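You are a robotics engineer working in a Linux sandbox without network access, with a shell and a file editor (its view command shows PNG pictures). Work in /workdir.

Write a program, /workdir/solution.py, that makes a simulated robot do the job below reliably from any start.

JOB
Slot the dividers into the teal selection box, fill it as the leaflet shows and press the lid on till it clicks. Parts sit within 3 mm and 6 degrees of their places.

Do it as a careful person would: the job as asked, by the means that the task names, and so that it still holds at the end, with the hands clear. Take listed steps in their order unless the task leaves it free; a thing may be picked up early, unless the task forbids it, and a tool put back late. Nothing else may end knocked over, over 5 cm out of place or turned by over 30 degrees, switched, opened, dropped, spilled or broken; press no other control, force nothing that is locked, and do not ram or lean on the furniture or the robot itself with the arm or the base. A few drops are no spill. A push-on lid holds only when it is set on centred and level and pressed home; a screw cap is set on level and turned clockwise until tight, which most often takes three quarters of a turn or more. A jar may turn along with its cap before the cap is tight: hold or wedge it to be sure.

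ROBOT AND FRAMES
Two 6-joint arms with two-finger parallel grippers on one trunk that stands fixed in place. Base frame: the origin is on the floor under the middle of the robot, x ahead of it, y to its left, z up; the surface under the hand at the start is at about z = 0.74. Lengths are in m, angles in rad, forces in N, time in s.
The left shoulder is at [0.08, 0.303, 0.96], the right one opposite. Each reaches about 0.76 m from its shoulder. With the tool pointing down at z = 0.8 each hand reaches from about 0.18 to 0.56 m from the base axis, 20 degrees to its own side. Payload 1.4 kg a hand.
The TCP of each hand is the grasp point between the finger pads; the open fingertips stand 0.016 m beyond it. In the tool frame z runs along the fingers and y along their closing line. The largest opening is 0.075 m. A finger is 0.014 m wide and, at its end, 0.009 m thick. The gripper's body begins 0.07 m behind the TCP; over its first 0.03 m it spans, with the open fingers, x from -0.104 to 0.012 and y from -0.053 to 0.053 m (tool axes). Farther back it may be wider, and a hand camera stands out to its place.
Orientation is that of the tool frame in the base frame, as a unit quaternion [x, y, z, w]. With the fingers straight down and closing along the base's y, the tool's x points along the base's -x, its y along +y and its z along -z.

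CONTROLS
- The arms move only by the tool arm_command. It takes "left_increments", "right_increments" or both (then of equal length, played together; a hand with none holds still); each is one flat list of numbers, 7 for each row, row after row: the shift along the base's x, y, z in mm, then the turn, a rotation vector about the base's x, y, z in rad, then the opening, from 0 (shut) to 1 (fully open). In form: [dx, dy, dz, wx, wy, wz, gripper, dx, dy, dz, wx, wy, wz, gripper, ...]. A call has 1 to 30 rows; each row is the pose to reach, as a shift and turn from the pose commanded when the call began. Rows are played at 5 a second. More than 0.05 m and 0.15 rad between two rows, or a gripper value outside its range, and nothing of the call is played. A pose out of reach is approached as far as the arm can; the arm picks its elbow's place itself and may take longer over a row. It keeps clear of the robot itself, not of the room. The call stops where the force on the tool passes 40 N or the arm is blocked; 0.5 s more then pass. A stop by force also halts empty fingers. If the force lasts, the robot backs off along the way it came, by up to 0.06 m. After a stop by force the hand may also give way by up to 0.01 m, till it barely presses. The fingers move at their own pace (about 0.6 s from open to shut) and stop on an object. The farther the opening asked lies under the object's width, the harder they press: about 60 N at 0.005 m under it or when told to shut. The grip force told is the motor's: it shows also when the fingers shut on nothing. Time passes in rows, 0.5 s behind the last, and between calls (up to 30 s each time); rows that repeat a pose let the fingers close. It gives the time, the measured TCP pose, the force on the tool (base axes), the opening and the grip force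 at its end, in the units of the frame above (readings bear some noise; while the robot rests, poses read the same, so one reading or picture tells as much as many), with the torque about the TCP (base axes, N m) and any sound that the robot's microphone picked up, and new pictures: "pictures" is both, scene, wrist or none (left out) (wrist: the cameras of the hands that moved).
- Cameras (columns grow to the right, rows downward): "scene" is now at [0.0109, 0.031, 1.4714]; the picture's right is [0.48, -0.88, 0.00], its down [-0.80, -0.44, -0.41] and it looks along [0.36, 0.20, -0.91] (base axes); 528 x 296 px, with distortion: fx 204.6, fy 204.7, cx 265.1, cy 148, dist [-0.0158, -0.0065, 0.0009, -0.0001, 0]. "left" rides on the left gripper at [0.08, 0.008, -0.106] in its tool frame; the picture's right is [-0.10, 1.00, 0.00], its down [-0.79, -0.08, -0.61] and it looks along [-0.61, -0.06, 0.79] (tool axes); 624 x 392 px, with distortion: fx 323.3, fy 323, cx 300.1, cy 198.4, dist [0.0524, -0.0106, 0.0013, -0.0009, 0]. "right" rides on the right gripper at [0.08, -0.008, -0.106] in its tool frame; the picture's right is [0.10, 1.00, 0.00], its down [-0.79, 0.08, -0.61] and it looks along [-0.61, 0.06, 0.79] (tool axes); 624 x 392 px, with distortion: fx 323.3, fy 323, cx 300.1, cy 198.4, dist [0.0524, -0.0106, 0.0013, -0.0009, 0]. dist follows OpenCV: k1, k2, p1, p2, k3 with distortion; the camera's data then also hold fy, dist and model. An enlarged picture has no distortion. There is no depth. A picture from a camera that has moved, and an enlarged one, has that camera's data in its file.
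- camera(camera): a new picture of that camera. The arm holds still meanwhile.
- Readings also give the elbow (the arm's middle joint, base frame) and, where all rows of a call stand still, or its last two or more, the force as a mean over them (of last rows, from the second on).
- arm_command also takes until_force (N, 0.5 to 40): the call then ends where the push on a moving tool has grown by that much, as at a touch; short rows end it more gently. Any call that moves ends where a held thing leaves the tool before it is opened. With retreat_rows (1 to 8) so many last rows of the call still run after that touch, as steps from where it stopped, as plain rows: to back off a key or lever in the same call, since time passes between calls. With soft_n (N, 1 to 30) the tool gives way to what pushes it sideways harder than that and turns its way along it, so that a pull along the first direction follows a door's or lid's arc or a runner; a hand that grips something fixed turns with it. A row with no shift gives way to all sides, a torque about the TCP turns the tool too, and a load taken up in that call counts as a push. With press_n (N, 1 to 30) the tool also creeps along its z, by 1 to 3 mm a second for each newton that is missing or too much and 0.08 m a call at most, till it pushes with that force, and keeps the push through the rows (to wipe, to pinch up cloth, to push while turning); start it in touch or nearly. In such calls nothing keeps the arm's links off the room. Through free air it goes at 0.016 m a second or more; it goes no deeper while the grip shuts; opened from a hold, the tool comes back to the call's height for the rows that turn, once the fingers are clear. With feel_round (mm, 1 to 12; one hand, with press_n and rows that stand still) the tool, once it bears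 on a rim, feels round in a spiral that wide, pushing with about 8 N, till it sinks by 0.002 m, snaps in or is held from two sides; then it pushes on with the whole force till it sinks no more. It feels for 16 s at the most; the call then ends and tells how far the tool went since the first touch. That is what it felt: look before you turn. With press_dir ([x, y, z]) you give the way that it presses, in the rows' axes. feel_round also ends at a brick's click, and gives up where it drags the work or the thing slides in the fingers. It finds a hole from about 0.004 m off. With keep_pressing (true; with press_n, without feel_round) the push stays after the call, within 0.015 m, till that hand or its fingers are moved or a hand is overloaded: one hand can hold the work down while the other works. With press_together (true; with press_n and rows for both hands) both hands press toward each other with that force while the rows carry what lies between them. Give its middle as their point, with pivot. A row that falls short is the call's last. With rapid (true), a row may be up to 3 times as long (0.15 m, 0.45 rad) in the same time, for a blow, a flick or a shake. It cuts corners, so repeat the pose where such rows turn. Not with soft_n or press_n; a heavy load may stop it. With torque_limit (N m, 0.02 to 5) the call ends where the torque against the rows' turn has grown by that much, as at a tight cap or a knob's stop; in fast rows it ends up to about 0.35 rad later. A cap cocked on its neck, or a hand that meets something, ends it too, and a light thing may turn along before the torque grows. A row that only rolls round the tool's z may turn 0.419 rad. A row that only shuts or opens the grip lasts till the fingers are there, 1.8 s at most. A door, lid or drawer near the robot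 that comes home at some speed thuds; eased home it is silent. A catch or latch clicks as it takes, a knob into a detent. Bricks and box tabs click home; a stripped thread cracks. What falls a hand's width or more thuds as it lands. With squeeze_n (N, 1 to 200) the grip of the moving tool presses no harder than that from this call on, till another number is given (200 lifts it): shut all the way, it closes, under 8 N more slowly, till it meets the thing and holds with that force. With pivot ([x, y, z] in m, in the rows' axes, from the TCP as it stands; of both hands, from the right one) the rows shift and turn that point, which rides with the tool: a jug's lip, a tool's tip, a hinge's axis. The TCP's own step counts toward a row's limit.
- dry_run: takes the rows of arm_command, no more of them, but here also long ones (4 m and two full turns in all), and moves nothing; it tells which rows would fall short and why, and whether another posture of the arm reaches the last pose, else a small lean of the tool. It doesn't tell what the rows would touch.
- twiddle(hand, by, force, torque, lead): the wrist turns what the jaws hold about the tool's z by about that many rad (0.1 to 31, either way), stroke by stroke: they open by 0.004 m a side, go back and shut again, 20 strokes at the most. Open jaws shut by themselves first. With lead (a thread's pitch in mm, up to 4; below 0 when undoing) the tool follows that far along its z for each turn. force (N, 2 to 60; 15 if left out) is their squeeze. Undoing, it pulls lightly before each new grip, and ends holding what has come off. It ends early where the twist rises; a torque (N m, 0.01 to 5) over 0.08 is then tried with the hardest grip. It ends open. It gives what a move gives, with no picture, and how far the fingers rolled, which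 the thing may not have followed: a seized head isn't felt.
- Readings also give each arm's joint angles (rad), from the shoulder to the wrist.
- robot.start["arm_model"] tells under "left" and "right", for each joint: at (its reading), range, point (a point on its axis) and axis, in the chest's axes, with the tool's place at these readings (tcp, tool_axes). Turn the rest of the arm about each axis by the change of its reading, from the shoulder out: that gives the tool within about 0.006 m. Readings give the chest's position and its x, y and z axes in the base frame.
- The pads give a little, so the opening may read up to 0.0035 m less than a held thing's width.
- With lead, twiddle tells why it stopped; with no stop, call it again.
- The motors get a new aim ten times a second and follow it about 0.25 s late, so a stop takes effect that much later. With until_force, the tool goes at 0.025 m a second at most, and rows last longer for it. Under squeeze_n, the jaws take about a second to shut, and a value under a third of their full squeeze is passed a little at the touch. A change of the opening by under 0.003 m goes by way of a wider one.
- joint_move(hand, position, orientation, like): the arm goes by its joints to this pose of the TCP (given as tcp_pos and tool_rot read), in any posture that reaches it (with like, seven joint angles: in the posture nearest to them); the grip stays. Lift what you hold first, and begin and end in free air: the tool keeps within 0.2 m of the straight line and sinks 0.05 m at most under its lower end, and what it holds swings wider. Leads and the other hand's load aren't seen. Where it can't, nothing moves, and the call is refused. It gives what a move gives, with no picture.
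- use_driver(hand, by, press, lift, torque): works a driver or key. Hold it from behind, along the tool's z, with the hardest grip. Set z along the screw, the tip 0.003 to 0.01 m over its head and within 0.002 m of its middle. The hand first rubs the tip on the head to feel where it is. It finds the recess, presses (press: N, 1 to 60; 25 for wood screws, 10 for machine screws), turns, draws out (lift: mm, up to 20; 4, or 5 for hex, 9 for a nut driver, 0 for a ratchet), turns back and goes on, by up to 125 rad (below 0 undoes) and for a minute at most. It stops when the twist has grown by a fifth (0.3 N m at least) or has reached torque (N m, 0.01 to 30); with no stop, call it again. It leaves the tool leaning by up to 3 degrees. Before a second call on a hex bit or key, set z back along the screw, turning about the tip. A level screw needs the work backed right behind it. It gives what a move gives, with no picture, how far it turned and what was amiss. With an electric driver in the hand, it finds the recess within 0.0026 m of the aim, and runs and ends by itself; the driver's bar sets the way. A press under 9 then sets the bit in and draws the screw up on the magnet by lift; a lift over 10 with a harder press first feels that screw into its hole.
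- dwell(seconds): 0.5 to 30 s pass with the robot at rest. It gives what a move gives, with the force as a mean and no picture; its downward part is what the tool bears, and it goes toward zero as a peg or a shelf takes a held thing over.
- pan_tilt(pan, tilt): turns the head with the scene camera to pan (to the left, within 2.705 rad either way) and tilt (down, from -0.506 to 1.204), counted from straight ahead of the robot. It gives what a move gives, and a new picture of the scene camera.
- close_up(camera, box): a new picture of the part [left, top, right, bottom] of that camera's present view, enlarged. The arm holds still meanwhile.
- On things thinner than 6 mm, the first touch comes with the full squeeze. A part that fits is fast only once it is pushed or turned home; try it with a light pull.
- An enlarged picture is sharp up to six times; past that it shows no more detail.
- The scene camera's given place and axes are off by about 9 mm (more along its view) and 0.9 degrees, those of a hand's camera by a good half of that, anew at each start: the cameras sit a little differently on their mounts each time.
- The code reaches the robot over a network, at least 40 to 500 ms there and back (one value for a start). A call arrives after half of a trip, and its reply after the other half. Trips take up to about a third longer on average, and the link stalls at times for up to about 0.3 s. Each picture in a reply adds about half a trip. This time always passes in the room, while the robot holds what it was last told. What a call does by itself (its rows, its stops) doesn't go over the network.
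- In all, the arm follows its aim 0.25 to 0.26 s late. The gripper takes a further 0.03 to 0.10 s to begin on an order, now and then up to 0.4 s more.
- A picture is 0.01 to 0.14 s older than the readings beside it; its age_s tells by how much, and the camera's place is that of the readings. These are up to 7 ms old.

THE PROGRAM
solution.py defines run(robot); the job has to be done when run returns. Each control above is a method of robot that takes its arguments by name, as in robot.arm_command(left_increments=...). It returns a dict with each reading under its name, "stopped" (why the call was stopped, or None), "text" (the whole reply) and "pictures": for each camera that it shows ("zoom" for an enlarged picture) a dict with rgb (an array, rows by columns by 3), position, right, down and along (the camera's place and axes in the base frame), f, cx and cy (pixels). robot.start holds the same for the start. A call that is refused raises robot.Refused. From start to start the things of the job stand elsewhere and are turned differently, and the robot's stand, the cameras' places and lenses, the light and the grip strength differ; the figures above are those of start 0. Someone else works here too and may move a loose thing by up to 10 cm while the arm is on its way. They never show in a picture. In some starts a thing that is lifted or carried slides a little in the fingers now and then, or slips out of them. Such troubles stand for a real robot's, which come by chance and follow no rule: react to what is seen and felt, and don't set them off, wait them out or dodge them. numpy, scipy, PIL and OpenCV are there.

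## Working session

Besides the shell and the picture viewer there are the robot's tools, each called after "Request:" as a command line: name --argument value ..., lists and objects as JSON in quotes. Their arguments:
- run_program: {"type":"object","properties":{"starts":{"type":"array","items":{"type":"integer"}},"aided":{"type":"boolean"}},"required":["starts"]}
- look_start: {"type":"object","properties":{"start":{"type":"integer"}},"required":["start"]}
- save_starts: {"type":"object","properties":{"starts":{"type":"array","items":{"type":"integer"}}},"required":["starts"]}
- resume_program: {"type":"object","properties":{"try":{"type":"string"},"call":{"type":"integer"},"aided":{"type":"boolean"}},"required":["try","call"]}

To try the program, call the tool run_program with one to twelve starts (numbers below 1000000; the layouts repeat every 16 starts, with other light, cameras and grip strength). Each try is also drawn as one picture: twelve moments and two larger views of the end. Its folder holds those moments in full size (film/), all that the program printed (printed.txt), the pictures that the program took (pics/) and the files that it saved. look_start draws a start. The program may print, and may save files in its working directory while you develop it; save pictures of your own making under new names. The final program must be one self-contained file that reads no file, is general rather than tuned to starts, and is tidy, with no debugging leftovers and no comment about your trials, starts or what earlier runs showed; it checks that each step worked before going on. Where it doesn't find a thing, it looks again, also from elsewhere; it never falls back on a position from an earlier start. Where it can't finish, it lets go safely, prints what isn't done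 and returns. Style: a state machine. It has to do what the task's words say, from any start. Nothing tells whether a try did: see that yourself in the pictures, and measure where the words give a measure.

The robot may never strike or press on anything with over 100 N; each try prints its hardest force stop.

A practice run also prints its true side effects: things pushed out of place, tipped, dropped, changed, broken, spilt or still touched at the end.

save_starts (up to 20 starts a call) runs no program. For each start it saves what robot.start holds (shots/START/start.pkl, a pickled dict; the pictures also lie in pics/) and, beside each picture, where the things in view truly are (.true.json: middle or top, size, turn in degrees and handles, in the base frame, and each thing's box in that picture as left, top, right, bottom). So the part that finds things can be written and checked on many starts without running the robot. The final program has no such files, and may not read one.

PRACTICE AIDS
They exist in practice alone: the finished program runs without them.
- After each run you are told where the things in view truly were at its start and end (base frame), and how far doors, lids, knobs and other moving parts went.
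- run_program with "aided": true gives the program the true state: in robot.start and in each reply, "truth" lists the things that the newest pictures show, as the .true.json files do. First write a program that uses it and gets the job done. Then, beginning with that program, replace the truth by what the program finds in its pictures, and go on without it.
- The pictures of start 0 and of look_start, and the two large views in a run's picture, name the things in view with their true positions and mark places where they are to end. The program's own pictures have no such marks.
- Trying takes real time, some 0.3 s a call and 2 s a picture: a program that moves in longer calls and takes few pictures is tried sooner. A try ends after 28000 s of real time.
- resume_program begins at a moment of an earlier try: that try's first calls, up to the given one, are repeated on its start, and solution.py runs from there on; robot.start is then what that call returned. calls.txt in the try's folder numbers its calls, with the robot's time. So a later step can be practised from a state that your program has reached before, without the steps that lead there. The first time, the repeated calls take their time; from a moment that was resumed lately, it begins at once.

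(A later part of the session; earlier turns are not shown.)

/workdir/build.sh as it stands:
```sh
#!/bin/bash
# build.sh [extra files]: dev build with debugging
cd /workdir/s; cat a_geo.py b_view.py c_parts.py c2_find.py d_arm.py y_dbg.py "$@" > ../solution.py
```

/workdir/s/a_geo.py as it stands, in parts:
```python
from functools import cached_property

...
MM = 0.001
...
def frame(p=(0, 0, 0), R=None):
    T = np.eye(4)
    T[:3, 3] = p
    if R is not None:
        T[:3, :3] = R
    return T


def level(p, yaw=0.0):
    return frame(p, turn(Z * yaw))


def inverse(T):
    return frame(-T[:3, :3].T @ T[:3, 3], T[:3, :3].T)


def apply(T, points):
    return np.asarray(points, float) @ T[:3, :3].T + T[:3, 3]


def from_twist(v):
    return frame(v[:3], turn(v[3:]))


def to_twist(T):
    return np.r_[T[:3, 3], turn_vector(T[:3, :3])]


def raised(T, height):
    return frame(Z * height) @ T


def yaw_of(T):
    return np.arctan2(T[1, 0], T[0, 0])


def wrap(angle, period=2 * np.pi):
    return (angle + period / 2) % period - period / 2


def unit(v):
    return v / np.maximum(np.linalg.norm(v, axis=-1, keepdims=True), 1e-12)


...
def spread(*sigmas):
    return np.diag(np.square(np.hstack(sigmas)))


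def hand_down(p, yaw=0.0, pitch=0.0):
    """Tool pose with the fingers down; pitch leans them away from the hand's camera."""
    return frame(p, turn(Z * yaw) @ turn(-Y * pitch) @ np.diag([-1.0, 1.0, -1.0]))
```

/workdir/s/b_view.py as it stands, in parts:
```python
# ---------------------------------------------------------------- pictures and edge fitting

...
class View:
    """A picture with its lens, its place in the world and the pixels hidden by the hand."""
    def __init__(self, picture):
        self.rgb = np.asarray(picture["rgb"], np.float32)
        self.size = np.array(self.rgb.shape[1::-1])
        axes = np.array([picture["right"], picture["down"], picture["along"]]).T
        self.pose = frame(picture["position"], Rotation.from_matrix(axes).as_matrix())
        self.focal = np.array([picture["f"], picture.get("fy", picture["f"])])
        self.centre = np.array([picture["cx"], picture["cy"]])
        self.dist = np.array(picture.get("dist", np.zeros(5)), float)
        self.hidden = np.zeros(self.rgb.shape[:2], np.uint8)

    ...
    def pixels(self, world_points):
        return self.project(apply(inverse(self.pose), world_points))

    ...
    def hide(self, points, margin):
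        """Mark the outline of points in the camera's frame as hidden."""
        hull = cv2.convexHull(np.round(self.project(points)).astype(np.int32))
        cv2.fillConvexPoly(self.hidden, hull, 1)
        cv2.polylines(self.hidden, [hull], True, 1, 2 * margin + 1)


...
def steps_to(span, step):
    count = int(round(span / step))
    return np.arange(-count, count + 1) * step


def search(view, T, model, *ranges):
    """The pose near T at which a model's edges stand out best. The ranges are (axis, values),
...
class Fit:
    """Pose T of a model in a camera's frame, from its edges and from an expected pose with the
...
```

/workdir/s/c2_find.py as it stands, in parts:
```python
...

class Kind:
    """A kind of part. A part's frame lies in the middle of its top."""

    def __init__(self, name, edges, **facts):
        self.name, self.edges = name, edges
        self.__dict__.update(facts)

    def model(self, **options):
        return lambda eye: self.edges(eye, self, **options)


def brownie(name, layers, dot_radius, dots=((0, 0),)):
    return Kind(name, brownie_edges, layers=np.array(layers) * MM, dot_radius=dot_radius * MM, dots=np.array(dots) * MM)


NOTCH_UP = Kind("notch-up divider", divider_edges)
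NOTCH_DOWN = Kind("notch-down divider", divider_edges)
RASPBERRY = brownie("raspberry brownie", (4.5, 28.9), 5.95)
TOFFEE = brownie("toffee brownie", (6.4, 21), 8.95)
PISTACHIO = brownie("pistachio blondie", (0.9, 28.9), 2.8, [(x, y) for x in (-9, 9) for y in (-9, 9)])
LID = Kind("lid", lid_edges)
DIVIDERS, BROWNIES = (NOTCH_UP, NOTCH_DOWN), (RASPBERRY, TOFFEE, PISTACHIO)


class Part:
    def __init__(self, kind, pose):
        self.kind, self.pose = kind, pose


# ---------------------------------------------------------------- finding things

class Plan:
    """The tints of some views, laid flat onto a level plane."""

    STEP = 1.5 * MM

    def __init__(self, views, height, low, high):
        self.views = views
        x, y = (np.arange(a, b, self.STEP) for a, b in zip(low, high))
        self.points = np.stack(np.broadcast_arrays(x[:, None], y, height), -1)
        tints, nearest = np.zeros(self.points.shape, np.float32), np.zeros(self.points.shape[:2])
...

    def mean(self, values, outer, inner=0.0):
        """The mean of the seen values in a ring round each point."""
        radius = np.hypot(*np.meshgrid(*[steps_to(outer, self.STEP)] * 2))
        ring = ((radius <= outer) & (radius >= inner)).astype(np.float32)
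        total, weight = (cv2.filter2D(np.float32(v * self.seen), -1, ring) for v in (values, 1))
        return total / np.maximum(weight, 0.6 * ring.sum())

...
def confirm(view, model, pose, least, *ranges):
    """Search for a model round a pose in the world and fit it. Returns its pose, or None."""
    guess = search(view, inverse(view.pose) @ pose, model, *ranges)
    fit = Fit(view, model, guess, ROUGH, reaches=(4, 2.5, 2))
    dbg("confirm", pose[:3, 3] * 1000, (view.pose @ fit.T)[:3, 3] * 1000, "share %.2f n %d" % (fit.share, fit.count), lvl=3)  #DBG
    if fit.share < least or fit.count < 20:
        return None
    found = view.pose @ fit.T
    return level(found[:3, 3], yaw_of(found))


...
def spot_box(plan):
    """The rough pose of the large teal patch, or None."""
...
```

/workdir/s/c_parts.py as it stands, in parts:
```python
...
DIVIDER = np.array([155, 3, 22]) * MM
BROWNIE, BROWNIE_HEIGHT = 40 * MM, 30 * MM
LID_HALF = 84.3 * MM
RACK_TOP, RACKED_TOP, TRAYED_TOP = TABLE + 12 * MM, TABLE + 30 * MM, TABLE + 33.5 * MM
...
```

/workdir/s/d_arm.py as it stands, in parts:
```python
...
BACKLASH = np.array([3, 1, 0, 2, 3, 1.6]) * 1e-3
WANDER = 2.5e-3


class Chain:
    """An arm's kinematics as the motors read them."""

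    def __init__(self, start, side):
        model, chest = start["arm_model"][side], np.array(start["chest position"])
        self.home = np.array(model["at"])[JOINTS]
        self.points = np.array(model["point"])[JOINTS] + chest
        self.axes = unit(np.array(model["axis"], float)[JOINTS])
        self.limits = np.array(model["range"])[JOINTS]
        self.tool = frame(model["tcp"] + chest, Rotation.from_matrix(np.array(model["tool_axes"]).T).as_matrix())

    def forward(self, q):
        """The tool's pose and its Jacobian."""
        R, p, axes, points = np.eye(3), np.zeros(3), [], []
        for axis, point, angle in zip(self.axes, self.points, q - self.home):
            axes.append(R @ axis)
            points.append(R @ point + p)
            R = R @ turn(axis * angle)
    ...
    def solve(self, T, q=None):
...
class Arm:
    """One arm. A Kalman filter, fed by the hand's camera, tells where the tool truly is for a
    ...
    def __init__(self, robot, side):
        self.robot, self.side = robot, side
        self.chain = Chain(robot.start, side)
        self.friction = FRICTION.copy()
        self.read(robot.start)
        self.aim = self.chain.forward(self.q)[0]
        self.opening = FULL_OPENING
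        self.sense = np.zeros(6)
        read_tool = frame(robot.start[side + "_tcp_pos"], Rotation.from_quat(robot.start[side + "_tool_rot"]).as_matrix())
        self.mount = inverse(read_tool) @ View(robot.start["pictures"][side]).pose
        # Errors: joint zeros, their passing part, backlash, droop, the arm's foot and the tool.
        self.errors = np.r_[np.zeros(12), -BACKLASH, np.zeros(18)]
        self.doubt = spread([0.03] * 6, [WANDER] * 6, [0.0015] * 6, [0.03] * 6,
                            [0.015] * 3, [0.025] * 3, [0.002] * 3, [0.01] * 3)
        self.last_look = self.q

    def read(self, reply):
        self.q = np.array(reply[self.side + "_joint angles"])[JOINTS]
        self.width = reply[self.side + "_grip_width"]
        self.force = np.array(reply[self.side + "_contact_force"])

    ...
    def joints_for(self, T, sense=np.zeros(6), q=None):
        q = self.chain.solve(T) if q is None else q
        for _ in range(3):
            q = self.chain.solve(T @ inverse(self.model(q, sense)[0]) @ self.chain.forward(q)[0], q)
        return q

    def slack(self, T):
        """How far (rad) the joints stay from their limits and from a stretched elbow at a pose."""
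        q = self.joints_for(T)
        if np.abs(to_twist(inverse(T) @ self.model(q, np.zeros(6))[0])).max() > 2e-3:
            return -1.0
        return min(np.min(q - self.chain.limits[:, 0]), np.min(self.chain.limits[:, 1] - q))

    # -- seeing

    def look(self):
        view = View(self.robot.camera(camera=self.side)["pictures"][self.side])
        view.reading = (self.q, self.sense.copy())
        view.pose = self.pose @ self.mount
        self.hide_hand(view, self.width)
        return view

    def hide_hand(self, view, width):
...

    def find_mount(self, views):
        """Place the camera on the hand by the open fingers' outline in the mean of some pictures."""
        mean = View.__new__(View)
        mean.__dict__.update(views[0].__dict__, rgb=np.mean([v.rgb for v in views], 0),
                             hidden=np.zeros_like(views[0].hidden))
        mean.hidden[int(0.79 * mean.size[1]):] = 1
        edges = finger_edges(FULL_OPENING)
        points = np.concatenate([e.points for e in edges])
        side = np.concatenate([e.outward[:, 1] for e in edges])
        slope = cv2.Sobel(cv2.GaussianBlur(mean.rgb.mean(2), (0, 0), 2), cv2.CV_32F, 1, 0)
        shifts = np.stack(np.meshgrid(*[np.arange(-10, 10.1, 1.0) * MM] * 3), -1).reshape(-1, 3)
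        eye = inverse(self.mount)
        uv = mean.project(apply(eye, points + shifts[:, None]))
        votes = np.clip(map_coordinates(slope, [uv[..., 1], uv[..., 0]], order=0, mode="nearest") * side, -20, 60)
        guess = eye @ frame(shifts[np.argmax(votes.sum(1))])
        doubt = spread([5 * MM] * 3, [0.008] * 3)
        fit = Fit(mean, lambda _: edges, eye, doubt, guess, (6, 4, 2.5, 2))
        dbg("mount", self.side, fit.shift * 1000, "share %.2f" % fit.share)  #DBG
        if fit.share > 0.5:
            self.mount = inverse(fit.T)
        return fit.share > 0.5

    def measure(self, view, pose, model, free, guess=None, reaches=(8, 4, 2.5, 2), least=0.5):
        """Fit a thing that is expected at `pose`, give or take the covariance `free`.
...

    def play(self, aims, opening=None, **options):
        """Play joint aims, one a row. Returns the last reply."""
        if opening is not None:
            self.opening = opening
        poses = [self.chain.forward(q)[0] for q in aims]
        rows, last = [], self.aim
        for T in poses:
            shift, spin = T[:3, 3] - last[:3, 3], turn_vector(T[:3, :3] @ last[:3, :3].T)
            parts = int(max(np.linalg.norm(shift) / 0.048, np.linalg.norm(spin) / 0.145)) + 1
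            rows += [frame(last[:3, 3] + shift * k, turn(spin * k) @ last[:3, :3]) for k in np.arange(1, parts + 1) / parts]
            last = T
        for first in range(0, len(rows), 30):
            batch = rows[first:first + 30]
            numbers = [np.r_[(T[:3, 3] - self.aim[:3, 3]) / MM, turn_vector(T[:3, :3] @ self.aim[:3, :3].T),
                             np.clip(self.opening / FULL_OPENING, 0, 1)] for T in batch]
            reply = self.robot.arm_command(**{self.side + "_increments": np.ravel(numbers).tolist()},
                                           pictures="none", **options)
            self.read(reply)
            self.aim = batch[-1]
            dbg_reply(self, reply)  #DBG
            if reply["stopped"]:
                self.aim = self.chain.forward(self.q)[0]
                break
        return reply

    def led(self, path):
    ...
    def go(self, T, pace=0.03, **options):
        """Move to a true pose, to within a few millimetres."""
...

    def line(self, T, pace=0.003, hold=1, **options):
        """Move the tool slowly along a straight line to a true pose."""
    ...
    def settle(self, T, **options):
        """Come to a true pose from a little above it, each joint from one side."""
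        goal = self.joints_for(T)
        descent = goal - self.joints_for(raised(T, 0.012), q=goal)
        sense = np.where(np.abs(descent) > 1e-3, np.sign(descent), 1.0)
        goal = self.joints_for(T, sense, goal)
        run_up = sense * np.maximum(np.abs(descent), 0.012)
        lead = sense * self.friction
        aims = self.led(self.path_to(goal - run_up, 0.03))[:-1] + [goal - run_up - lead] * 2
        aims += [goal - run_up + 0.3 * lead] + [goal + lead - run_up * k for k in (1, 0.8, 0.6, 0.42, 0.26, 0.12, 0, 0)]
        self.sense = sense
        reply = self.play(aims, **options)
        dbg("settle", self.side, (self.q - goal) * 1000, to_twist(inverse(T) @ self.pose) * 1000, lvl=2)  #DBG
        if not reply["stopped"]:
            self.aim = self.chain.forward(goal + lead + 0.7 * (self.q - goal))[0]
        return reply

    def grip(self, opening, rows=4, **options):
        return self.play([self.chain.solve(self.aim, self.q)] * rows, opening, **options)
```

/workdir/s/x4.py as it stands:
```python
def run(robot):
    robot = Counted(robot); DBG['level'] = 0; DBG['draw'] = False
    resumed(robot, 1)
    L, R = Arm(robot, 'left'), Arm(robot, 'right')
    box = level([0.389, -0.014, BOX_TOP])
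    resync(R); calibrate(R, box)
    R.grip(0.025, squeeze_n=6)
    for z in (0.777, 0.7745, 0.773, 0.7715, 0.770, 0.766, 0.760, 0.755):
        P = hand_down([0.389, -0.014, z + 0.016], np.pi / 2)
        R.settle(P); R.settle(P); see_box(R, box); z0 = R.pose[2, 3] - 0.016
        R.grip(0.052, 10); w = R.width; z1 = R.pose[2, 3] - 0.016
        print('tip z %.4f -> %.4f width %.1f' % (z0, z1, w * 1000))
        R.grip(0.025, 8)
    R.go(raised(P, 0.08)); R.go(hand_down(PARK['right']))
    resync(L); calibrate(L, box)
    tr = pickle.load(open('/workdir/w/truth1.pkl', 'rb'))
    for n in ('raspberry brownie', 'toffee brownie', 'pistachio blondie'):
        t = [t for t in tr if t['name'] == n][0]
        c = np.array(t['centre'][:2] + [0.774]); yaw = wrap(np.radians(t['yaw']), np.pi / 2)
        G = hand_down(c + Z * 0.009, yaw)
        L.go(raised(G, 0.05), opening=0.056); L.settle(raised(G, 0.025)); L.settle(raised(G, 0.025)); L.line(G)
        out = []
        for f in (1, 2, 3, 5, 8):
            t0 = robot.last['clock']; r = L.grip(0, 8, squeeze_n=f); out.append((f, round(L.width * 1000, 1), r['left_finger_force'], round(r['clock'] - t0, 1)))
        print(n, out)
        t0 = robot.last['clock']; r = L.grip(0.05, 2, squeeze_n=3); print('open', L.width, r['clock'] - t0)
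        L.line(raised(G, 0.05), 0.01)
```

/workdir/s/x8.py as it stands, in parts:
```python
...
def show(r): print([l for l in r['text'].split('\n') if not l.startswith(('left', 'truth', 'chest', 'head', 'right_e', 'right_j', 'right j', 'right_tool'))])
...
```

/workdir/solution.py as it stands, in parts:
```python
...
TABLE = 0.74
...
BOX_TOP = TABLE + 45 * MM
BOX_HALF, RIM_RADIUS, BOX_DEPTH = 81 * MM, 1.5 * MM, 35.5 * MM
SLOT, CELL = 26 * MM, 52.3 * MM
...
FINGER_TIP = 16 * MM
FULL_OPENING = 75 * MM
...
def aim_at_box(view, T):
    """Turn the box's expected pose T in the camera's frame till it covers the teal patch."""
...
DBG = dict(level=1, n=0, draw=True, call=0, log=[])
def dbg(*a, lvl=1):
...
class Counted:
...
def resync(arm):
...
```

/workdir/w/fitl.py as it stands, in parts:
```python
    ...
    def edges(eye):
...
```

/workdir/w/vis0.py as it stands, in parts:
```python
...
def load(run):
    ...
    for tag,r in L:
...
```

```bash
cd /workdir/s; python3 - <<'E'
s=open('d_arm.py').read()
s=s.replace('''WANDER = 2.5e-3

''','''WANDER = 2.5e-3
PLATE_EDGE, PLATE_TOP = 0.174, 0.86


class Halted(Exception):
    """The robot stopped a move before its end."""


def hand_parts(opening):
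    """Points that outline the fingers, the gripper's body, the wrist and the camera, in the tool's frame."""
    def block(xs, ys, zs):
        return np.array([[x, y, z] for x in xs for y in ys for z in zs]) * MM

    half = opening / 2 / MM
    fingers = [np.concatenate([block((7, -8 - 0.9 * (16 - z)), (side * half, side * (half + 3 + 0.34 * (16 - z))), [z])
                               for z in range(16, -71, -8)]) for side in (-1, 1)]
    return fingers + [block((12, -104), (-53, 53), (-85, -105)), block((0, -88), (-44, 44), (-105, -230)),
                      block((66, 108), (-26, 26), (-94, -138)), np.r_[block([88], (-16, 16), [-120]), block([0], (-16, 16), [-200])]]

''')
s=s.replace('''        self.aim = self.chain.forward(self.q)[0]
        self.opening = FULL_OPENING
''','''        self.aim = None
        self.opening = FULL_OPENING
''')
s=s.replace('''        return min(np.min(q - self.chain.limits[:, 0]), np.min(self.chain.limits[:, 1] - q))
''','''        return min(np.min(q - self.chain.limits[:, 0]), np.min(self.chain.limits[:, 1] - q))

    def intrusion(self, T, opening):
        """How far the hand would reach into the plate that carries the arms."""
        points = apply(self.chain.forward(self.joints_for(T))[0], np.concatenate(hand_parts(opening)))
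        return np.max(PLATE_EDGE - points[points[:, 2] < PLATE_TOP, 0], initial=0.0)

    def reaches(self, T, opening=FULL_OPENING):
        return self.slack(T) > 0.06 and self.intrusion(T, opening) == 0
''')
s=s.replace('''    def find_mount(self, views):
        """Place the camera on the hand by the open fingers' outline in the mean of some pictures."""
        mean = View.__new__(View)
        mean.__dict__.update(views[0].__dict__, rgb=np.mean([v.rgb for v in views], 0),
                             hidden=np.zeros_like(views[0].hidden))
''','''    def hide_in(self, view):
        """Mark this hand in another camera's view."""
        for points in hand_parts(self.width):
            view.hide(apply(inverse(view.pose) @ self.pose, points), 2)

    def find_mount(self, views):
        """Place the camera on the hand by the open fingers' outline in the mean of some pictures."""
        mean = View({**views[0].picture, "rgb": np.mean([view.rgb for view in views], 0)})
''')
s=s.replace('''    def play(self, aims, opening=None, **options):
        """Play joint aims, one a row. Returns the last reply."""
        if opening is not None:
            self.opening = opening
''','''    def resync(self):
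        """Command the pose that is read, so that the commanded pose is known again."""
        self.aim = self.chain.forward(self.q)[0]
        try:
            self.read(self.robot.joint_move(hand=self.side, position=self.aim[:3, 3].tolist(), like=np.insert(self.q, 2, 0).tolist(),
                                            orientation=Rotation.from_matrix(self.aim[:3, :3]).as_quat().tolist()))
        except self.robot.Refused as e:
            dbg("resync refused", e)  #DBG
            pass

    def play(self, aims, opening=None, **options):
        """Play joint aims, one a row. Returns the last reply."""
        if opening is not None:
            self.opening = opening
        if self.aim is None:
            self.resync()
''')
s=s.replace('''            if reply["stopped"]:
                self.aim = self.chain.forward(self.q)[0]
                break
        return reply
''','''            if reply["stopped"] or "approached as far" in reply["text"]:
                self.aim = None
                raise Halted(reply["stopped"] or "out of reach")
        return reply
''')
s=s.replace('''        if not reply["stopped"]:
            self.aim = self.chain.forward(goal + lead + 0.7 * (self.q - goal))[0]
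''','''        self.aim = self.chain.forward(goal + lead + 0.7 * (self.q - goal))[0]
''')
s=s.replace('''        return self.play([self.chain.solve(self.aim, self.q)] * rows, opening, **options)
''','''        """Work the fingers, or press, with the hand at rest."""
        return self.play([self.q if self.aim is None else self.chain.solve(self.aim, self.q)] * rows, opening, **options)
''')
open('d_arm.py','w').write(s)
s=open('b_view.py').read()
s=s.replace('''        self.rgb = np.asarray(picture["rgb"], np.float32)
''','''        self.picture = picture
        self.rgb = np.asarray(picture["rgb"], np.float32)
''')
open('b_view.py','w').write(s)

s=open('c2_find.py').read()
a=s.index('class Kind:'); b=s.index('# ---------------------------------------------------------------- finding things')
s=s[:a]+'''class Kind:
    """A kind of part, with how it is seen and gripped. A part's frame lies in the middle of its top."""

    def __init__(self, name, edges, size, turns, depth, wide, shut, parted, squeeze, **looks):
        self.name, self.edges, self.size = name, edges, np.array(size)
        self.turns = [level(0, 2 * np.pi * i / turns) for i in range(turns)]
        self.depth, self.wide, self.shut, self.parted = (length * MM for length in (depth, wide, shut, parted))
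        self.squeeze = squeeze
        self.__dict__.update(looks)
        self.corners = np.array([[x, y, z] for x in (-0.5, 0.5) for y in (-0.5, 0.5) for z in (0, -1)]) * self.size

    def model(self, **options):
        return lambda eye: self.edges(eye, self, **options)

    def hand_on(self, pitch):
        """The tool's pose, in the part's frame, for a grip that leans by `pitch`."""
        T = hand_down(0, 0, pitch)
        T[:3, 3] = Z * (6 * MM * abs(np.sin(pitch)) - self.depth) - T[:3, :3] @ [-2 * MM, 0, FINGER_TIP]
        return T

    def nearest(self, pose, other):
        """The one among a part's like poses that is turned most nearly as another pose."""
        return max((pose @ T for T in self.turns), key=lambda T: T[:3, 0] @ other[:3, 0])


def divider(name):
    return Kind(name, divider_edges, DIVIDER, 2, depth=9, wide=22, shut=0, parted=18, squeeze=20)


def brownie(name, layers, dot_radius, dots=((0, 0),)):
    return Kind(name, brownie_edges, (BROWNIE, BROWNIE, BROWNIE_HEIGHT), 4, depth=9, wide=55, shut=34.5, parted=46, squeeze=5,
                layers=np.array(layers) * MM, dot_radius=dot_radius * MM, dots=np.array(dots) * MM)


NOTCH_UP, NOTCH_DOWN = divider("notch-up divider"), divider("notch-down divider")
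RASPBERRY = brownie("raspberry brownie", (4.5, 28.9), 5.95)
TOFFEE = brownie("toffee brownie", (6.4, 21), 8.95)
PISTACHIO = brownie("pistachio blondie", (0.9, 28.9), 2.8, [(x, y) for x in (-9, 9) for y in (-9, 9)])
LID = Kind("lid", lid_edges, (2 * LID_HALF, 2 * LID_HALF, 33 * MM), 4, depth=16, wide=45, shut=0, parted=45, squeeze=40)
DIVIDERS, BROWNIES = (NOTCH_UP, NOTCH_DOWN), (RASPBERRY, TOFFEE, PISTACHIO)


class Part:
    def __init__(self, kind, pose):
        self.kind, self.pose = kind, pose

    def distance(self, pose):
        return np.linalg.norm(self.pose[:2, 3] - pose[:2, 3])


def in_cells(kind, *cells):
    return [Part(kind, level([i * CELL, j * CELL, BROWNIE_HEIGHT - BOX_DEPTH])) for i, j in cells]


# The leaflet's steps, as places in the box's frame.
DIVIDER_TOP = -13 * MM
LEAFLET = [*(Part(NOTCH_UP, level([x, 0, DIVIDER_TOP], np.pi / 2)) for x in (SLOT, -SLOT)),
           *(Part(NOTCH_DOWN, level([0, y, DIVIDER_TOP])) for y in (SLOT, -SLOT)),
           *in_cells(RASPBERRY, (0, 0)),
           *in_cells(TOFFEE, (0, -1), (1, 0), (-1, 0), (0, 1)),
           *in_cells(PISTACHIO, (1, -1), (-1, -1), (1, 1), (-1, 1)),
           Part(LID, level(Z * 24.5 * MM))]


'''+s[b:]
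open('c2_find.py','w').write(s)
E
cat > e_job.py <<'E'
# ---------------------------------------------------------------- planning a move

HOVER = 25 * MM


class Move:
    """How one arm is to take a part to a place. `hold` is the part's pose in the tool's frame;
    `pick` and `place` are the part's poses, turned so that the fingers close along their y."""

    def __init__(self, arm, part, pick, place, pitch, short):
        self.arm, self.part, self.kind = arm, part, part.kind
        self.pick, self.place, self.pitch, self.short = pick, place, pitch, short
        self.hold = inverse(part.kind.hand_on(pitch))
        self.bias = np.zeros(3)

    def hand_at(self, pose):
        return pose @ inverse(self.hold)

    @property
    def held(self):
        return self.arm.pose @ self.hold


def crowding(kind, pick, others):
    """How far the open fingers come within 6 mm of other brownies."""
    tips = apply(pick, [[x, y, 0] for x in (-0.02, -0.007, 0.007) for y in np.array([-1, 1]) * (kind.wide / 2 + 4 * MM)])
    gaps = [np.abs(apply(inverse(other.pose), tips)[:, :2]).max(1).min() - BROWNIE / 2 for other in others if other.kind in BROWNIES]
    return max(0.0, 6 * MM - min(gaps, default=1.0))


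def short_of(kind, place, box):
    """How far above its place a part is let go, so that the fingertips stay out of narrow gaps."""
    if kind not in BROWNIES:
        return 0.0
    by_wall = np.abs(apply(inverse(box) @ place, [Y * BROWNIE / 2, -Y * BROWNIE / 2])[:, :2]).max() > 65 * MM
    tips = 3 * MM if by_wall else DIVIDER_TOP + 4 * MM
    return tips + kind.depth - (inverse(box) @ place)[2, 3]


def plan_move(arms, parts, loose, place, box):
    """The easiest way to bring one of some parts to a place, or None."""
    best = (np.inf, None)
    for pitch in np.arange(0, 0.75, 0.1):
        if best[0] <= pitch:
            break
        for arm in arms:
            kind = parts[0].kind
            hand = kind.hand_on(pitch)

            def feasible(pose, opening, height):
                return arm.reaches(pose @ hand, opening) and arm.reaches(raised(pose @ hand, height), opening)

            places = [(short_of(kind, place @ T, box), place @ T) for T in kind.turns]
            places = [(short, T) for short, T in places if feasible(raised(T, short), kind.parted, 0.06)]
            for part in parts if places else []:
                others = [other for other in loose if other is not part]
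                for pick in (part.pose @ T for T in kind.turns):
                    cost = pitch + 100 * crowding(kind, pick, others) + 0.3 * part.distance(box)
                    if cost < best[0] and feasible(pick, kind.wide, 0.05):
                        for short, T in places:
                            total = cost + 30 * short + 0.05 * abs(wrap(yaw_of(T) - yaw_of(pick)))
                            if total < best[0]:
                                best = (total, Move(arm, part, pick, T, pitch, short))
    return best[1]


def viewpoint(arm, point, yaw, height):
    """A reachable pose whose camera sees a point from above, or None."""
    for pitch in np.arange(0, 0.9, 0.1):
        T = hand_down(point, yaw, pitch) @ frame([-0.01, 0, -height])
        if arm.reaches(T):
            return T
    return None


# ---------------------------------------------------------------- the job

WORK_AREA = np.array([0.15, -0.56]), np.array([0.68, 0.58])
BOX_PLAY = spread([0.4 * MM] * 2, 0.1 * MM, [0.001] * 2, 0.003)
ON_TABLE = spread([3 * MM] * 2, 1.0 * MM, [0.01] * 2, 0.05)
MOST_TRIES = 6


class Job:
    """The state machine. Each state is a method that returns the next state, or None at the end."""

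    def __init__(self, robot):
        self.robot = robot
        self.arms = [Arm(robot, side) for side in ("left", "right")]
        self.busy = None
        self.anchor = self.box = self.scene = self.scene_fix = None
        self.loose, self.placed = [], []
        self.move = None
        self.tries = Counter()

    def run(self):
        state = self.find_box
        while state is not None:
            dbg("--", state.__name__, lvl=2)  #DBG
            try:
                state = state()
            except Halted as e:
                dbg("HALTED in", state.__name__, e)  #DBG
                state = self.recover

    # -- helpers

    @property
    def goal(self):
        return next((place for place in LEAFLET if place not in self.placed), None)

    def again(self, what, most):
        """Count a try at something for the present place; whether there may be another."""
        self.tries[what] += 1
        return self.tries[what] <= most

    def park(self, arm):
        if arm.pose[2, 3] < 0.86:
            arm.line(raised(arm.pose, 0.87 - arm.pose[2, 3]), 0.015, hold=0)
        arm.go(hand_down([0.3, 0.45 if arm.side == "left" else -0.45, 1.1], 0, 0.5), 0.04)
        if self.busy is arm:
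            self.busy = None

    def engage(self, arm):
        """Let one arm have the table to itself."""
        if self.busy not in (None, arm):
            self.park(self.busy)
        self.busy = arm

    def zoom(self, point, times):
        half = self.scene.size / times / 2
        middle = np.clip(self.scene.pixels(point), half, self.scene.size - half)
        box = np.round(np.r_[middle - half, middle + half]).astype(int).tolist()
        view = View(self.robot.close_up(camera="scene", box=box)["pictures"]["zoom"])
        view.pose = self.scene_fix @ view.pose
        return view

    def hide_contents(self, view, but=None):
        for place in self.placed:
            if place is not but:
                view.hide(apply(inverse(view.pose) @ self.box @ place.pose, place.kind.corners), 2)

    def sight_box(self, arm, view, held=None, least=0.4):
        """Fit the box in a hand's view, which tells where that hand is. Returns whether it was seen."""
        bare = view.hidden.copy()
        self.hide_contents(view)
        if held is not None:
            view.hide(apply(inverse(arm.mount) @ held.hold, held.kind.corners), 4)
        box = arm.measure(view, self.anchor, box_edges, BOX_PLAY, least=least)
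        if box is None:
            guess = view.pose @ aim_at_box(view, inverse(view.pose) @ self.anchor)
            box = arm.measure(view, self.anchor, box_edges, BOX_PLAY, guess, (20, 12, 6, 4, 2.5, 2), least)
        view.hidden = bare
        dbg("box", arm.side, arm.last_fit.shift * 1000, "share %.2f n %d s %.1f" % (arm.last_fit.share, arm.last_fit.count, arm.last_fit.surprise), lvl=2 if box is not None else 1)  #DBG
        if box is not None:
            self.box = box
        return box is not None

    def head_on_box(self):
        """An enlarged view of the box from the head, placed by the box's edges."""
        view = self.zoom(self.box[:3, 3] + Z * 0.005, 4.5)
        for arm in self.arms:
            arm.hide_in(view)
        bare = view.hidden.copy()
        self.hide_contents(view)
        fit = Fit(view, box_edges, inverse(view.pose) @ self.box, spread([0.7 * MM] * 3, [0.003] * 3), reaches=(4, 2.5, 2))
        if fit.share > 0.4:
            view.pose = self.box @ inverse(fit.T)
        dbg("head box", fit.shift * 1000, "share %.2f" % fit.share, lvl=2)  #DBG
        view.hidden = bare
        return view

    def take_stock(self, views, low, high, kinds):
        """Replace what is known of the loose parts in the part of the table that some views show."""
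        plan = Plan(views, TRAYED_TOP, np.maximum(low, WORK_AREA[0]), np.minimum(high, WORK_AREA[1]))
        finders = {find_brownies: BROWNIES, find_dividers: DIVIDERS, find_lid: [LID]}
        wanted = [place.kind for place in LEAFLET if place not in self.placed and place.kind in kinds]
        for finder, its_kinds in finders.items():
            if any(kind in wanted for kind in its_kinds):
                found = [part for part in finder(plan) if part.distance(self.box) > BOX_HALF * 1.2]
                dbg("found", [(p.kind.name[:7], np.round(p.pose[:3, 3] * 1000).astype(int).tolist()) for p in found], lvl=2)  #DBG
                self.loose = found + [part for part in self.loose if part.kind not in its_kinds or not (
                    plan.covers(part) or any(part.distance(new.pose) < 15 * MM for new in found))]

    # -- states: getting to know the table

    def find_box(self):
        for arm in self.arms:
            self.park(arm)
        for pan, tilt in ((0, 1.1), (0.3, 1.0), (-0.3, 1.0)):
            self.scene = View(self.robot.pan_tilt(pan=pan, tilt=tilt)["pictures"]["scene"])
            self.scene_fix = np.eye(4)
            rough = spot_box(Plan([self.scene], BOX_TOP, *WORK_AREA))
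            if rough is None:
                continue
            view = self.zoom(rough[:3, 3], 4)
            expected = inverse(view.pose) @ rough
            fit = Fit(view, box_edges, expected, spread([15 * MM] * 3, [0.015] * 2, 0.05), aim_at_box(view, expected))
            dbg("scene box", fit.shift * 1000, "share %.2f" % fit.share)  #DBG
            if fit.share > 0.55:
                seen = view.pose @ fit.T
                self.anchor = self.box = level([*seen[:2, 3], BOX_TOP], yaw_of(seen))
                self.scene_fix = self.box @ inverse(seen)
                self.scene.pose = self.scene_fix @ self.scene.pose
                return self.calibrate
        return self.give_up

    def calibrate(self):
        """Let each hand see the box from several sides, to learn the errors of its arm and its camera."""
        for arm in self.arms:
            self.engage(arm)
            inward = 1 if arm.side == "right" else -1
            views = []
            for yaw, pitch, back, aside, up in ((20, 0, 0, 0, 100), (-25, 12, 30, -30, 70), (0, 0, -20, 30, 55),
                                                (50, 20, 40, 0, 90), (90, 0, 0, 30, 55), (100, 15, 30, -30, 100)):
                for lean in range(0, 45, 5):
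                    T = hand_down(self.box[:3, 3] + Z * up * MM, inward * np.radians(yaw), np.radians(pitch + lean))
                    T[:2, 3] += (unit(T[:2, 0]) * (back + 2 * lean) + T[:2, 1] * aside * inward) * MM
                    if arm.reaches(T):
                        arm.go(T, opening=FULL_OPENING)
                        views.append(arm.look())
                        break
            arm.find_mount(views)
            for view in views:
                arm.hide_hand(view, FULL_OPENING)
                view.pose = arm.model(*view.reading)[0] @ arm.mount
                guess = view.pose @ aim_at_box(view, inverse(view.pose) @ self.anchor)
                seen = arm.measure(view, self.anchor, box_edges, BOX_PLAY / 10, guess, (20, 12, 6, 4, 2.5, 2))
                dbg("cal", arm.side, arm.last_fit.shift * 1000, "share %.2f s %.1f" % (arm.last_fit.share, arm.last_fit.surprise), lvl=2 if seen is not None else 1)  #DBG
        return self.survey

    def survey(self):
        if self.busy is not None:
            self.park(self.busy)
        views = [self.zoom([x, y, TABLE], 4) for x in (0.29, 0.53) for y in (-0.32, 0.02, 0.38)]
        self.loose = []
        self.take_stock(views, *WORK_AREA, (*DIVIDERS, *BROWNIES, LID))
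        dbg("survey", [p.kind.name[:7] for p in self.loose])  #DBG
        return self.choose

    # -- states: fetching a part

    def choose(self):
        goal = self.goal
        if goal is None:
            return self.finish
        if not self.again("choose", 3 * MOST_TRIES):
            return self.give_up
        parts = [part for part in self.loose if part.kind is goal.kind]
        arms = self.arms if goal.kind in BROWNIES else self.arms[::-1]
        self.move = None
        for arm in arms if parts else []:
            self.move = self.move or plan_move([arm], parts, self.loose, self.box @ goal.pose, self.box)
        if self.move is None:
            dbg("no plan for", goal.kind.name, len(parts))  #DBG
            return self.survey if self.again("survey", 2) else self.give_up
        dbg("== %d" % LEAFLET.index(goal), goal.kind.name, self.move.arm.side, self.move.pick[:3, 3] * 1000, "yaw %.0f>%.0f pitch %.1f short %.1f" % (np.degrees(yaw_of(self.move.pick)), np.degrees(yaw_of(self.move.place)), self.move.pitch, self.move.short * 1000))  #DBG
        return self.scout

    def scout(self):
        """Look at the part and its neighbours from a little way off."""
        move, arm = self.move, self.move.arm
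        self.engage(arm)
        arm.go(raised(move.hand_at(move.pick), HOVER) @ frame(-Z * 0.06), opening=FULL_OPENING)
        middle = move.pick[:2, 3]
        self.take_stock([arm.look()], middle - 0.13, middle + 0.13, [move.kind])
        parts = [part for part in self.loose if part.kind is move.kind and part.distance(move.pick) < 15 * MM]
        if not parts:
            dbg("scout: gone")  #DBG
            return self.choose
        self.move = plan_move([arm], parts, self.loose, self.box @ self.goal.pose, self.box)
        return self.choose if self.move is None else self.take_aim

    def take_aim(self):
        move, arm, kind = self.move, self.move.arm, self.move.kind
        model = kind.model(racked=True) if kind in DIVIDERS else kind.model()
        for _ in range(4):
            arm.settle(raised(move.hand_at(move.pick), HOVER), opening=kind.wide)
            view = arm.look()
            near = steps_to(5 * MM, MM)
            guess = view.pose @ search(view, inverse(view.pose) @ move.pick, model, (0, near), (1, near))
            pose = arm.measure(view, move.pick, model, ON_TABLE, guess, (5, 3, 2), 0.4 if kind is LID else 0.55)
            dbg("aim", arm.last_fit.shift * 1000, "share %.2f s %.1f" % (arm.last_fit.share, arm.last_fit.surprise), lvl=2 if pose is not None else 1)  #DBG
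            if pose is None:
                return self.choose
            move.pick = move.part.pose = pose
            miss = to_twist(inverse(raised(pose, HOVER)) @ move.held)
            dbg("  miss", miss * 1000, lvl=2)  #DBG
            if np.abs(miss[:2]).max() < 2 * MM and abs(miss[5]) < 0.015:
                break
        return self.grasp

    def grasp(self):
        move, arm, kind = self.move, self.move.arm, self.move.kind
        arm.line(move.hand_at(move.pick), 0.004)
        # The fingers centre the part between them, and square it unless its knob is round.
        off = to_twist(inverse(move.held) @ move.pick) * [1, 0, 1, kind is LID, 1, kind is LID]
        arm.grip(kind.shut, 6, squeeze_n=kind.squeeze)
        move.hold = move.hold @ from_twist(off)
        dbg("grasp off", off * 1000, "width %.1f" % (arm.width * 1000))  #DBG
        self.loose.remove(move.part)
        if kind in DIVIDERS:
            self.pull_rack()
        arm.line(raised(arm.pose, BOX_TOP + 12 * MM + kind.size[2] - move.held[2, 3]), 0.007, hold=0)
        return self.carry

    def pull_rack(self):
        """Draw the rack out by the gripped divider if another one stands too near the robot to be taken."""
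        move, arm = self.move, self.move.arm
        others = [part for part in self.loose if part.kind in DIVIDERS]
        pull = max((arm.intrusion(move.hand_at(part.kind.nearest(part.pose, move.pick)), part.kind.wide) for part in others), default=0)
        if pull > 0:
            shift = frame(X * min(pull + 8 * MM, 30 * MM))
            dbg("pull rack", shift[0, 3] * 1000)  #DBG
            arm.line(shift @ arm.pose, 0.003)
            for part in others:
                part.pose = shift @ part.pose

    # -- states: putting it in place

    def sight_held(self, view):
        """Measure how the part lies in the fingers. Returns whether it is there."""
        move, arm, kind = self.move, self.move.arm, self.move.kind
        if kind in BROWNIES:
            model, doubt = kind.model(width=arm.width + MM), spread(2 * MM, 0.5 * MM, 2 * MM, 0.015, 0.05, 0.02)
        elif kind in DIVIDERS:
            model, doubt = kind.model(), spread(0.2 * MM, 0.3 * MM, 0.3 * MM, 0.01, 0.003, 0.01)
        else:
            model, doubt = kind.model(), spread(2 * MM, 0.5 * MM, 2 * MM, 0.02, 0.03, 0.03)
        expected = inverse(arm.mount) @ move.hold
        fit = Fit(view, model, expected, doubt)
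        dbg("held", fit.shift * 1000, "share %.2f n %d w %.1f" % (fit.share, fit.count, arm.width * 1000), lvl=2 if fit.share > 0.4 and fit.surprise < 2 else 1)  #DBG
        if fit.share > 0.4:
            move.hold = arm.mount @ fit.T
        return fit.share > 0.4

    def sight_side_on(self):
        """Measure from the head how a divider lies along the fingers."""
        move = self.move
        view = self.head_on_box()
        doubt = spread(4 * MM, 0.4 * MM, 2 * MM, 0.01, 0.04, 0.004)
        expected = inverse(view.pose) @ move.held
        guess = search(view, expected, move.kind.model(), (0, steps_to(10 * MM, MM)), (2, steps_to(6 * MM, 2 * MM)), (4, steps_to(0.2, 0.025)))
        fit = Fit(view, move.kind.model(), expected, doubt, guess, (4, 2.5, 2))
        dbg("side on", fit.shift * 1000, "share %.2f n %d" % (fit.share, fit.count))  #DBG
        if fit.share > 0.6:
            move.hold = move.hold @ from_twist(fit.shift * [1, 0, 1, 0, 1, 0])
        return fit.share > 0.6

    @property
    def over_place(self):
        """The part's pose with its foot just above the rim."""
        place = self.move.kind.nearest(self.box @ self.goal.pose, self.move.place)
        return raised(place, BOX_TOP + 8 * MM + self.move.kind.size[2] - place[2, 3])

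    def carry(self):
        move, arm = self.move, self.move.arm
        if not self.sight_held(arm.look()):
            return self.recover
        if move.kind in DIVIDERS:
            across = move.kind.nearest(level(self.over_place[:3, 3] + Z * 0.008, yaw_of(self.box) + np.pi / 2), level(0, np.pi / 2))
            across[1, 3] = self.box[1, 3]
            arm.go(move.hand_at(across), 0.02)
            self.sight_box(arm, arm.look(), move)
            if not self.sight_side_on():
                return self.recover
        arm.go(move.hand_at(raised(self.over_place, 0.01)), 0.02)
        return self.align

    def off_place(self, height=0.0):
        """The held part's twist away from its place, or from that far above it."""
        place = self.move.kind.nearest(self.box @ self.goal.pose, self.move.place)
        return to_twist(inverse(raised(place, height)) @ self.move.held)

    def sight_both(self):
        move, arm = self.move, self.move.arm
        view = arm.look()
        held = self.sight_held(view)
        return self.sight_box(arm, view, *((None, 0.25) if move.kind is LID else (move,))) and held

    def align(self):
        move, arm = self.move, self.move.arm
        for attempt in range(6):
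            arm.settle(move.hand_at(self.over_place @ frame(move.bias)))
            if not self.sight_both():
                return self.recover
            miss = self.off_place() - np.r_[move.bias, 0, 0, 0]
            dbg("  align", miss * 1000, lvl=2)  #DBG
            if np.linalg.norm(miss[:2]) + abs(miss[5]) * move.kind.size[0] / 2 < (1.0 + 0.2 * attempt) * MM:
                break
        return self.lower

    def lower(self):
        move, arm, kind = self.move, self.move.arm, self.move.kind
        place = kind.nearest(self.box @ self.goal.pose, move.place) @ frame(move.bias)
        arm.line(move.hand_at(raised(place, move.short if kind in BROWNIES else -3 * MM)), 0.003, hold=2)
        if kind is LID:
            return self.press_lid
        view = arm.look()
        self.sight_box(arm, view, move)
        miss = self.off_place(move.short)
        dbg("lowered", miss * 1000, arm.force)  #DBG
        if (miss[2] > 2.5 * MM or np.abs(miss[:2]).max() > 1.8 * MM) and self.again("lower", 3):
            arm.line(move.hand_at(self.over_place), 0.006)
            return self.carry
        return self.let_go

    def press_lid(self):
        move, arm = self.move, self.move.arm
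        reply = arm.grip(0, 10, press_n=30, press_dir=[0, 0, -1])
        arm.aim = None
        dbg("pressed", self.off_place() * 1000, "snap" in reply["text"])  #DBG
        return self.let_go

    def let_go(self):
        move, arm = self.move, self.move.arm
        arm.grip(move.kind.parted, 3)
        arm.line(raised(arm.pose, 0.045), 0.008, hold=0)
        arm.aim = None
        return self.inspect

    def inspect(self):
        """See that the part sits in its place."""
        move, arm, kind, goal = self.move, self.move.arm, self.move.kind, self.goal
        arm.grip(FULL_OPENING, 3)
        view = arm.look()
        self.sight_box(arm, view, least=0.25 if kind is LID else 0.4)
        place = kind.nearest(self.box @ goal.pose, move.place)
        model = kind.model(boxed=True) if kind in BROWNIES else kind.model()
        fit = Fit(view, model, inverse(view.pose) @ place, spread([2 * MM] * 2, 1 * MM, [0.02] * 2, 0.05))
        dbg("inspect", fit.shift * 1000, "share %.2f" % fit.share)  #DBG
        self.placed.append(goal)
        self.tries.clear()
        return self.choose

    # -- states: setbacks and the end

    def recover(self):
        dbg("RECOVER")  #DBG
        return self.give_up

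    def give_up(self):
        print("Not done:", ", ".join(place.kind.name for place in LEAFLET if place not in self.placed))
        return None

    def finish(self):
        self.park(self.busy)
        self.head_on_box()  #DBG
        print("The box is filled and its lid is on.")
        return None


def run(robot):
    robot = Counted(robot)  #DBG
    Job(robot).run()
E
python3 - <<'E'
s=open('/workdir/s/c2_find.py').read()
s=s.replace('''    def mean(self, values, outer, inner=0.0):''','''    def covers(self, part):
        cells = np.round((apply(part.pose, part.kind.corners * [1, 1, 0])[:, :2] - self.points[0, 0, :2]) / self.STEP).astype(int)
        return np.all((cells >= 0) & (cells < self.seen.shape)) and self.seen[tuple(cells.T)].all()

    def mean(self, values, outer, inner=0.0):''')
open('/workdir/s/c2_find.py','w').write(s)
s=open('/workdir/s/a_geo.py').read()
s=s.replace("from functools","from collections import Counter\nfrom functools",1)
open('/workdir/s/a_geo.py','w').write(s)
E
cd ..; ./build.sh e_job.py; python3 -c "import solution"; cat > w/tp.py <<'E'
import sys,pickle,time; sys.path.insert(0,'/workdir')
from solution import *
class R: pass
for n,(bx,by) in ((8,(0.29,-0.015)),(6,(0.39,-0.115)),(4,(0.39,0.085))):
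    r=R(); r.start=pickle.load(open(f'/workdir/shots/{n}/start.pkl','rb')); L,Rt=Arm(r,'left'),Arm(r,'right'); box=level([bx,by,BOX_TOP])
    for g in LEAFLET:
        p=Part(g.kind,level([bx+0.05,by+0.25,0.774],0.3) if g.kind in BROWNIES else level([bx+.15,by-0.25,0.773],.3) if g.kind is LID else level([bx-0.04,by-0.25,0.77],1.5))
        t=time.time(); m=plan_move([L if g.kind in BROWNIES else Rt],[p],[p],box@g.pose,box)
        print(n,g.kind.name[:7],g.pose[:2,3]*1000,m and ('%.0f>%.0f p%.1f s%.1f'%(np.degrees(yaw_of(m.pick)),np.degrees(yaw_of(m.place)),m.pitch,m.short*1000)),'%.1fs'%(time.time()-t))
E
cd w; python3 tp.py
```

```text
8 notch-u [26.  0.] 86>90 p0.0 s0.0 0.2s
8 notch-u [-26.   0.] 86>90 p0.0 s0.0 0.2s
8 notch-d [ 0. 26.] 86>0 p0.0 s0.0 0.2s
8 notch-d [  0. -26.] 86>0 p0.0 s0.0 0.3s
8 raspber [0. 0.] 17>0 p0.0 s5.5 0.8s
8 toffee  [  0.  -52.3] -73>-90 p0.1 s5.5 1.4s
8 toffee  [52.3  0. ] 17>0 p0.0 s5.5 0.8s
8 toffee  [-52.3   0. ] 17>0 p0.0 s5.5 0.8s
8 toffee  [ 0.  52.3] -73>-90 p0.1 s5.5 1.1s
8 pistach [ 52.3 -52.3] 17>0 p0.0 s17.5 2.3s
8 pistach [-52.3 -52.3] 17>0 p0.0 s17.5 2.0s
8 pistach [52.3 52.3] 17>0 p0.0 s17.5 1.9s
8 pistach [-52.3  52.3] 17>0 p0.0 s17.5 1.9s
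8 lid [0. 0.] 17>0 p0.0 s0.0 0.4s
6 notch-u [26.  0.] 86>90 p0.0 s0.0 0.2s
6 notch-u [-26.   0.] 86>90 p0.0 s0.0 0.2s
6 notch-d [ 0. 26.] 86>0 p0.0 s0.0 0.3s
6 notch-d [  0. -26.] 86>0 p0.0 s0.0 0.2s
6 raspber [0. 0.] 17>0 p0.3 s5.5 2.2s
6 toffee  [  0.  -52.3] -73>-90 p0.5 s5.5 2.9s
6 toffee  [52.3  0. ] 17>0 p0.5 s5.5 2.8s
6 toffee  [-52.3   0. ] 17>0 p0.1 s5.5 1.1s
6 toffee  [ 0.  52.3] -73>-90 p0.1 s5.5 1.0s
6 pistach [ 52.3 -52.3] -73>-90 p0.6 s17.5 3.0s
6 pistach [-52.3 -52.3] -73>-90 p0.3 s17.5 3.1s
6 pistach [52.3 52.3] 17>0 p0.3 s17.5 2.9s
6 pistach [-52.3  52.3] 17>0 p0.0 s17.5 2.1s
6 lid [0. 0.] 17>0 p0.0 s0.0 0.4s
4 notch-u [26.  0.] 86>90 p0.2 s0.0 0.3s
4 notch-u [-26.   0.] 86>90 p0.1 s0.0 0.2s
4 notch-d [ 0. 26.] 86>0 p0.2 s0.0 0.5s
4 notch-d [  0. -26.] 86>0 p0.0 s0.0 0.2s
4 raspber [0. 0.] 17>0 p0.0 s5.5 0.8s
4 toffee  [  0.  -52.3] -73>-90 p0.1 s5.5 0.9s
4 toffee  [52.3  0. ] 17>0 p0.0 s5.5 0.7s
4 toffee  [-52.3   0. ] 17>0 p0.0 s5.5 0.7s
4 toffee  [ 0.  52.3] 17>90 p0.0 s5.5 1.0s
4 pistach [ 52.3 -52.3] 17>0 p0.0 s17.5 2.0s
4 pistach [-52.3 -52.3] 17>0 p0.0 s17.5 1.8s
4 pistach [52.3 52.3] 17>0 p0.0 s17.5 1.9s
4 pistach [-52.3  52.3] 17>0 p0.0 s17.5 1.8s
4 lid [0. 0.] 17>0 p0.2 s0.0 1.0s
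```

Request:
run_program --starts '[1]'

```text
start 1: the program ran to its end; ended at 331 s after 154 calls; force stops 0; side effects: sel bite0 is still touched; picture: runs/023_start1/film.png
truly, at the start (base frame, m): cream divider middle [0.285, -0.28, 0.759], turned -89.0 degrees; cream divider middle [0.318, -0.279, 0.759], turned -89.0 degrees; cream divider middle [0.351, -0.279, 0.759], turned -89.0 degrees; cream divider middle [0.384, -0.278, 0.759], turned -89.0 degrees; raspberry brownie middle [0.369, 0.183, 0.759], turned -102.0 degrees; toffee brownie middle [0.407, 0.32, 0.759], turned -109.0 degrees; toffee brownie middle [0.474, 0.29, 0.759], turned -138.0 degrees; toffee brownie middle [0.553, 0.28, 0.759], turned -107.0 degrees; toffee brownie middle [0.535, 0.212, 0.759], turned -102.0 degrees; pistachio blondie middle [0.388, 0.252, 0.759], turned -109.0 degrees; pistachio blondie middle [0.461, 0.232, 0.759], turned -104.0 degrees; pistachio blondie middle [0.443, 0.163, 0.759], turned -107.0 degrees; pistachio blondie middle [0.516, 0.143, 0.759], turned -102.0 degrees; clear lid middle [0.52, -0.245, 0.756], turned -165.0 degrees; pink tip cover middle [0.346, 0.51, 0.761], turned -90.0 degrees; teal selection box middle [0.39, -0.015, 0.765], turned -90.0 degrees
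truly, at the end (base frame, m): 
6 scene box [ 7.  -0.2 -2.4 10.4 15.2 12. ] share 0.88
16 mount left [-3.   1.6 -0.9  3.3 -3.9  0.9] share 1.00
30 mount right [-4.9  3.  -0.2 -3.2 -2.7  5.1] share 1.00
37 survey ['lid', 'notch-d', 'notch-u', 'notch-u', 'notch-d', 'notch-d', 'raspber', 'toffee ', 'toffee ', 'toffee ', 'toffee ', 'pistach', 'pistach', 'pistach', 'pistach']
37 == 0 notch-up divider right [ 308.1 -264.1  770.5] yaw 92>91 pitch 0.0 short 0.0
45 grasp off [ 0.1 -0.  -0.3 -0.   0.4 -0. ] width 2.5
50 side on [ 0.5 -0.1  1.1 -0.3  7.7  0.2] share 0.90 n 52
59 lowered [ 0.7 -0.6 -0.3 -3.5  1.1 -1.1] [3.4 2.  6.1]
64 inspect [ 0.4 -0.9  0.2  0.7 -3.2 -3.3] share 1.00
64 == 1 notch-up divider right [ 271.8 -264.1  770. ] yaw 92>91 pitch 0.0 short 0.0
72 grasp off [ 0.2 -0.  -0.3 -0.   2.2 -0. ] width 2.0
77 side on [ 2.2  0.2 -1.5  2.2  6.7  0.2] share 1.00 n 54
86 lowered [ 0.3  0.8 -0.3  0.2 -1.3  0.4] [-1.   0.5  5.6]
91 inspect [ 0.2  0.6  0.2  0.8 -1.6  0.6] share 0.94
91 == 2 notch-down divider right [ 370.  -261.3  769.8] yaw -88>1 pitch 0.0 short 0.0
100 grasp off [-0.1 -0.  -1.3 -0.  -0.3  0. ] width 1.6
106 side on [ 1.2  0.1 -0.4 -0.8 -4.8 -0.1] share 1.00 n 58
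113 lowered [ 0.5 -0.1 -0.2  5.   0.4 -1.5] [1.6 0.  5. ]
118 inspect [ 0.3 -0.1  0.3  0.8 -2.4 -1.1] share 0.93
118 == 3 notch-down divider right [ 339.9 -258.4  770.3] yaw -89>1 pitch 0.0 short 0.0
126 grasp off [-0.1  0.   0.4  0.   3.6  0. ] width 2.3
132 side on [ 1.1  0.1 -1.  -0.7 -8.1 -0.1] share 1.00 n 58
139 lowered [ 0.9 -0.1  0.9  4.  -5.4  1.2] [ 1.4 -0.4  3.1]
144 inspect [ 0.4 -0.3  0.3  0.8 -3.1 -0.1] share 1.00
144 == 4 raspberry brownie left [355.1 201.3 772.9] yaw -12>1 pitch 0.0 short 5.5
154   ! stopped in row 4 (left hand): the held thing left the tool; the commanded pose is now the measured one ['stopped in row 4 (left hand): the held thing left the tool; the commanded pose is now the measured one']
154 HALTED in grasp stopped in row 4 (left hand): the held thing left the tool; the commanded pose is now the measured one
154 RECOVER
Not done: raspberry brownie, toffee brownie, toffee brownie, toffee brownie, toffee brownie, pistachio blondie, pistachio blondie, pistachio blondie, pistachio blondie, lid
```

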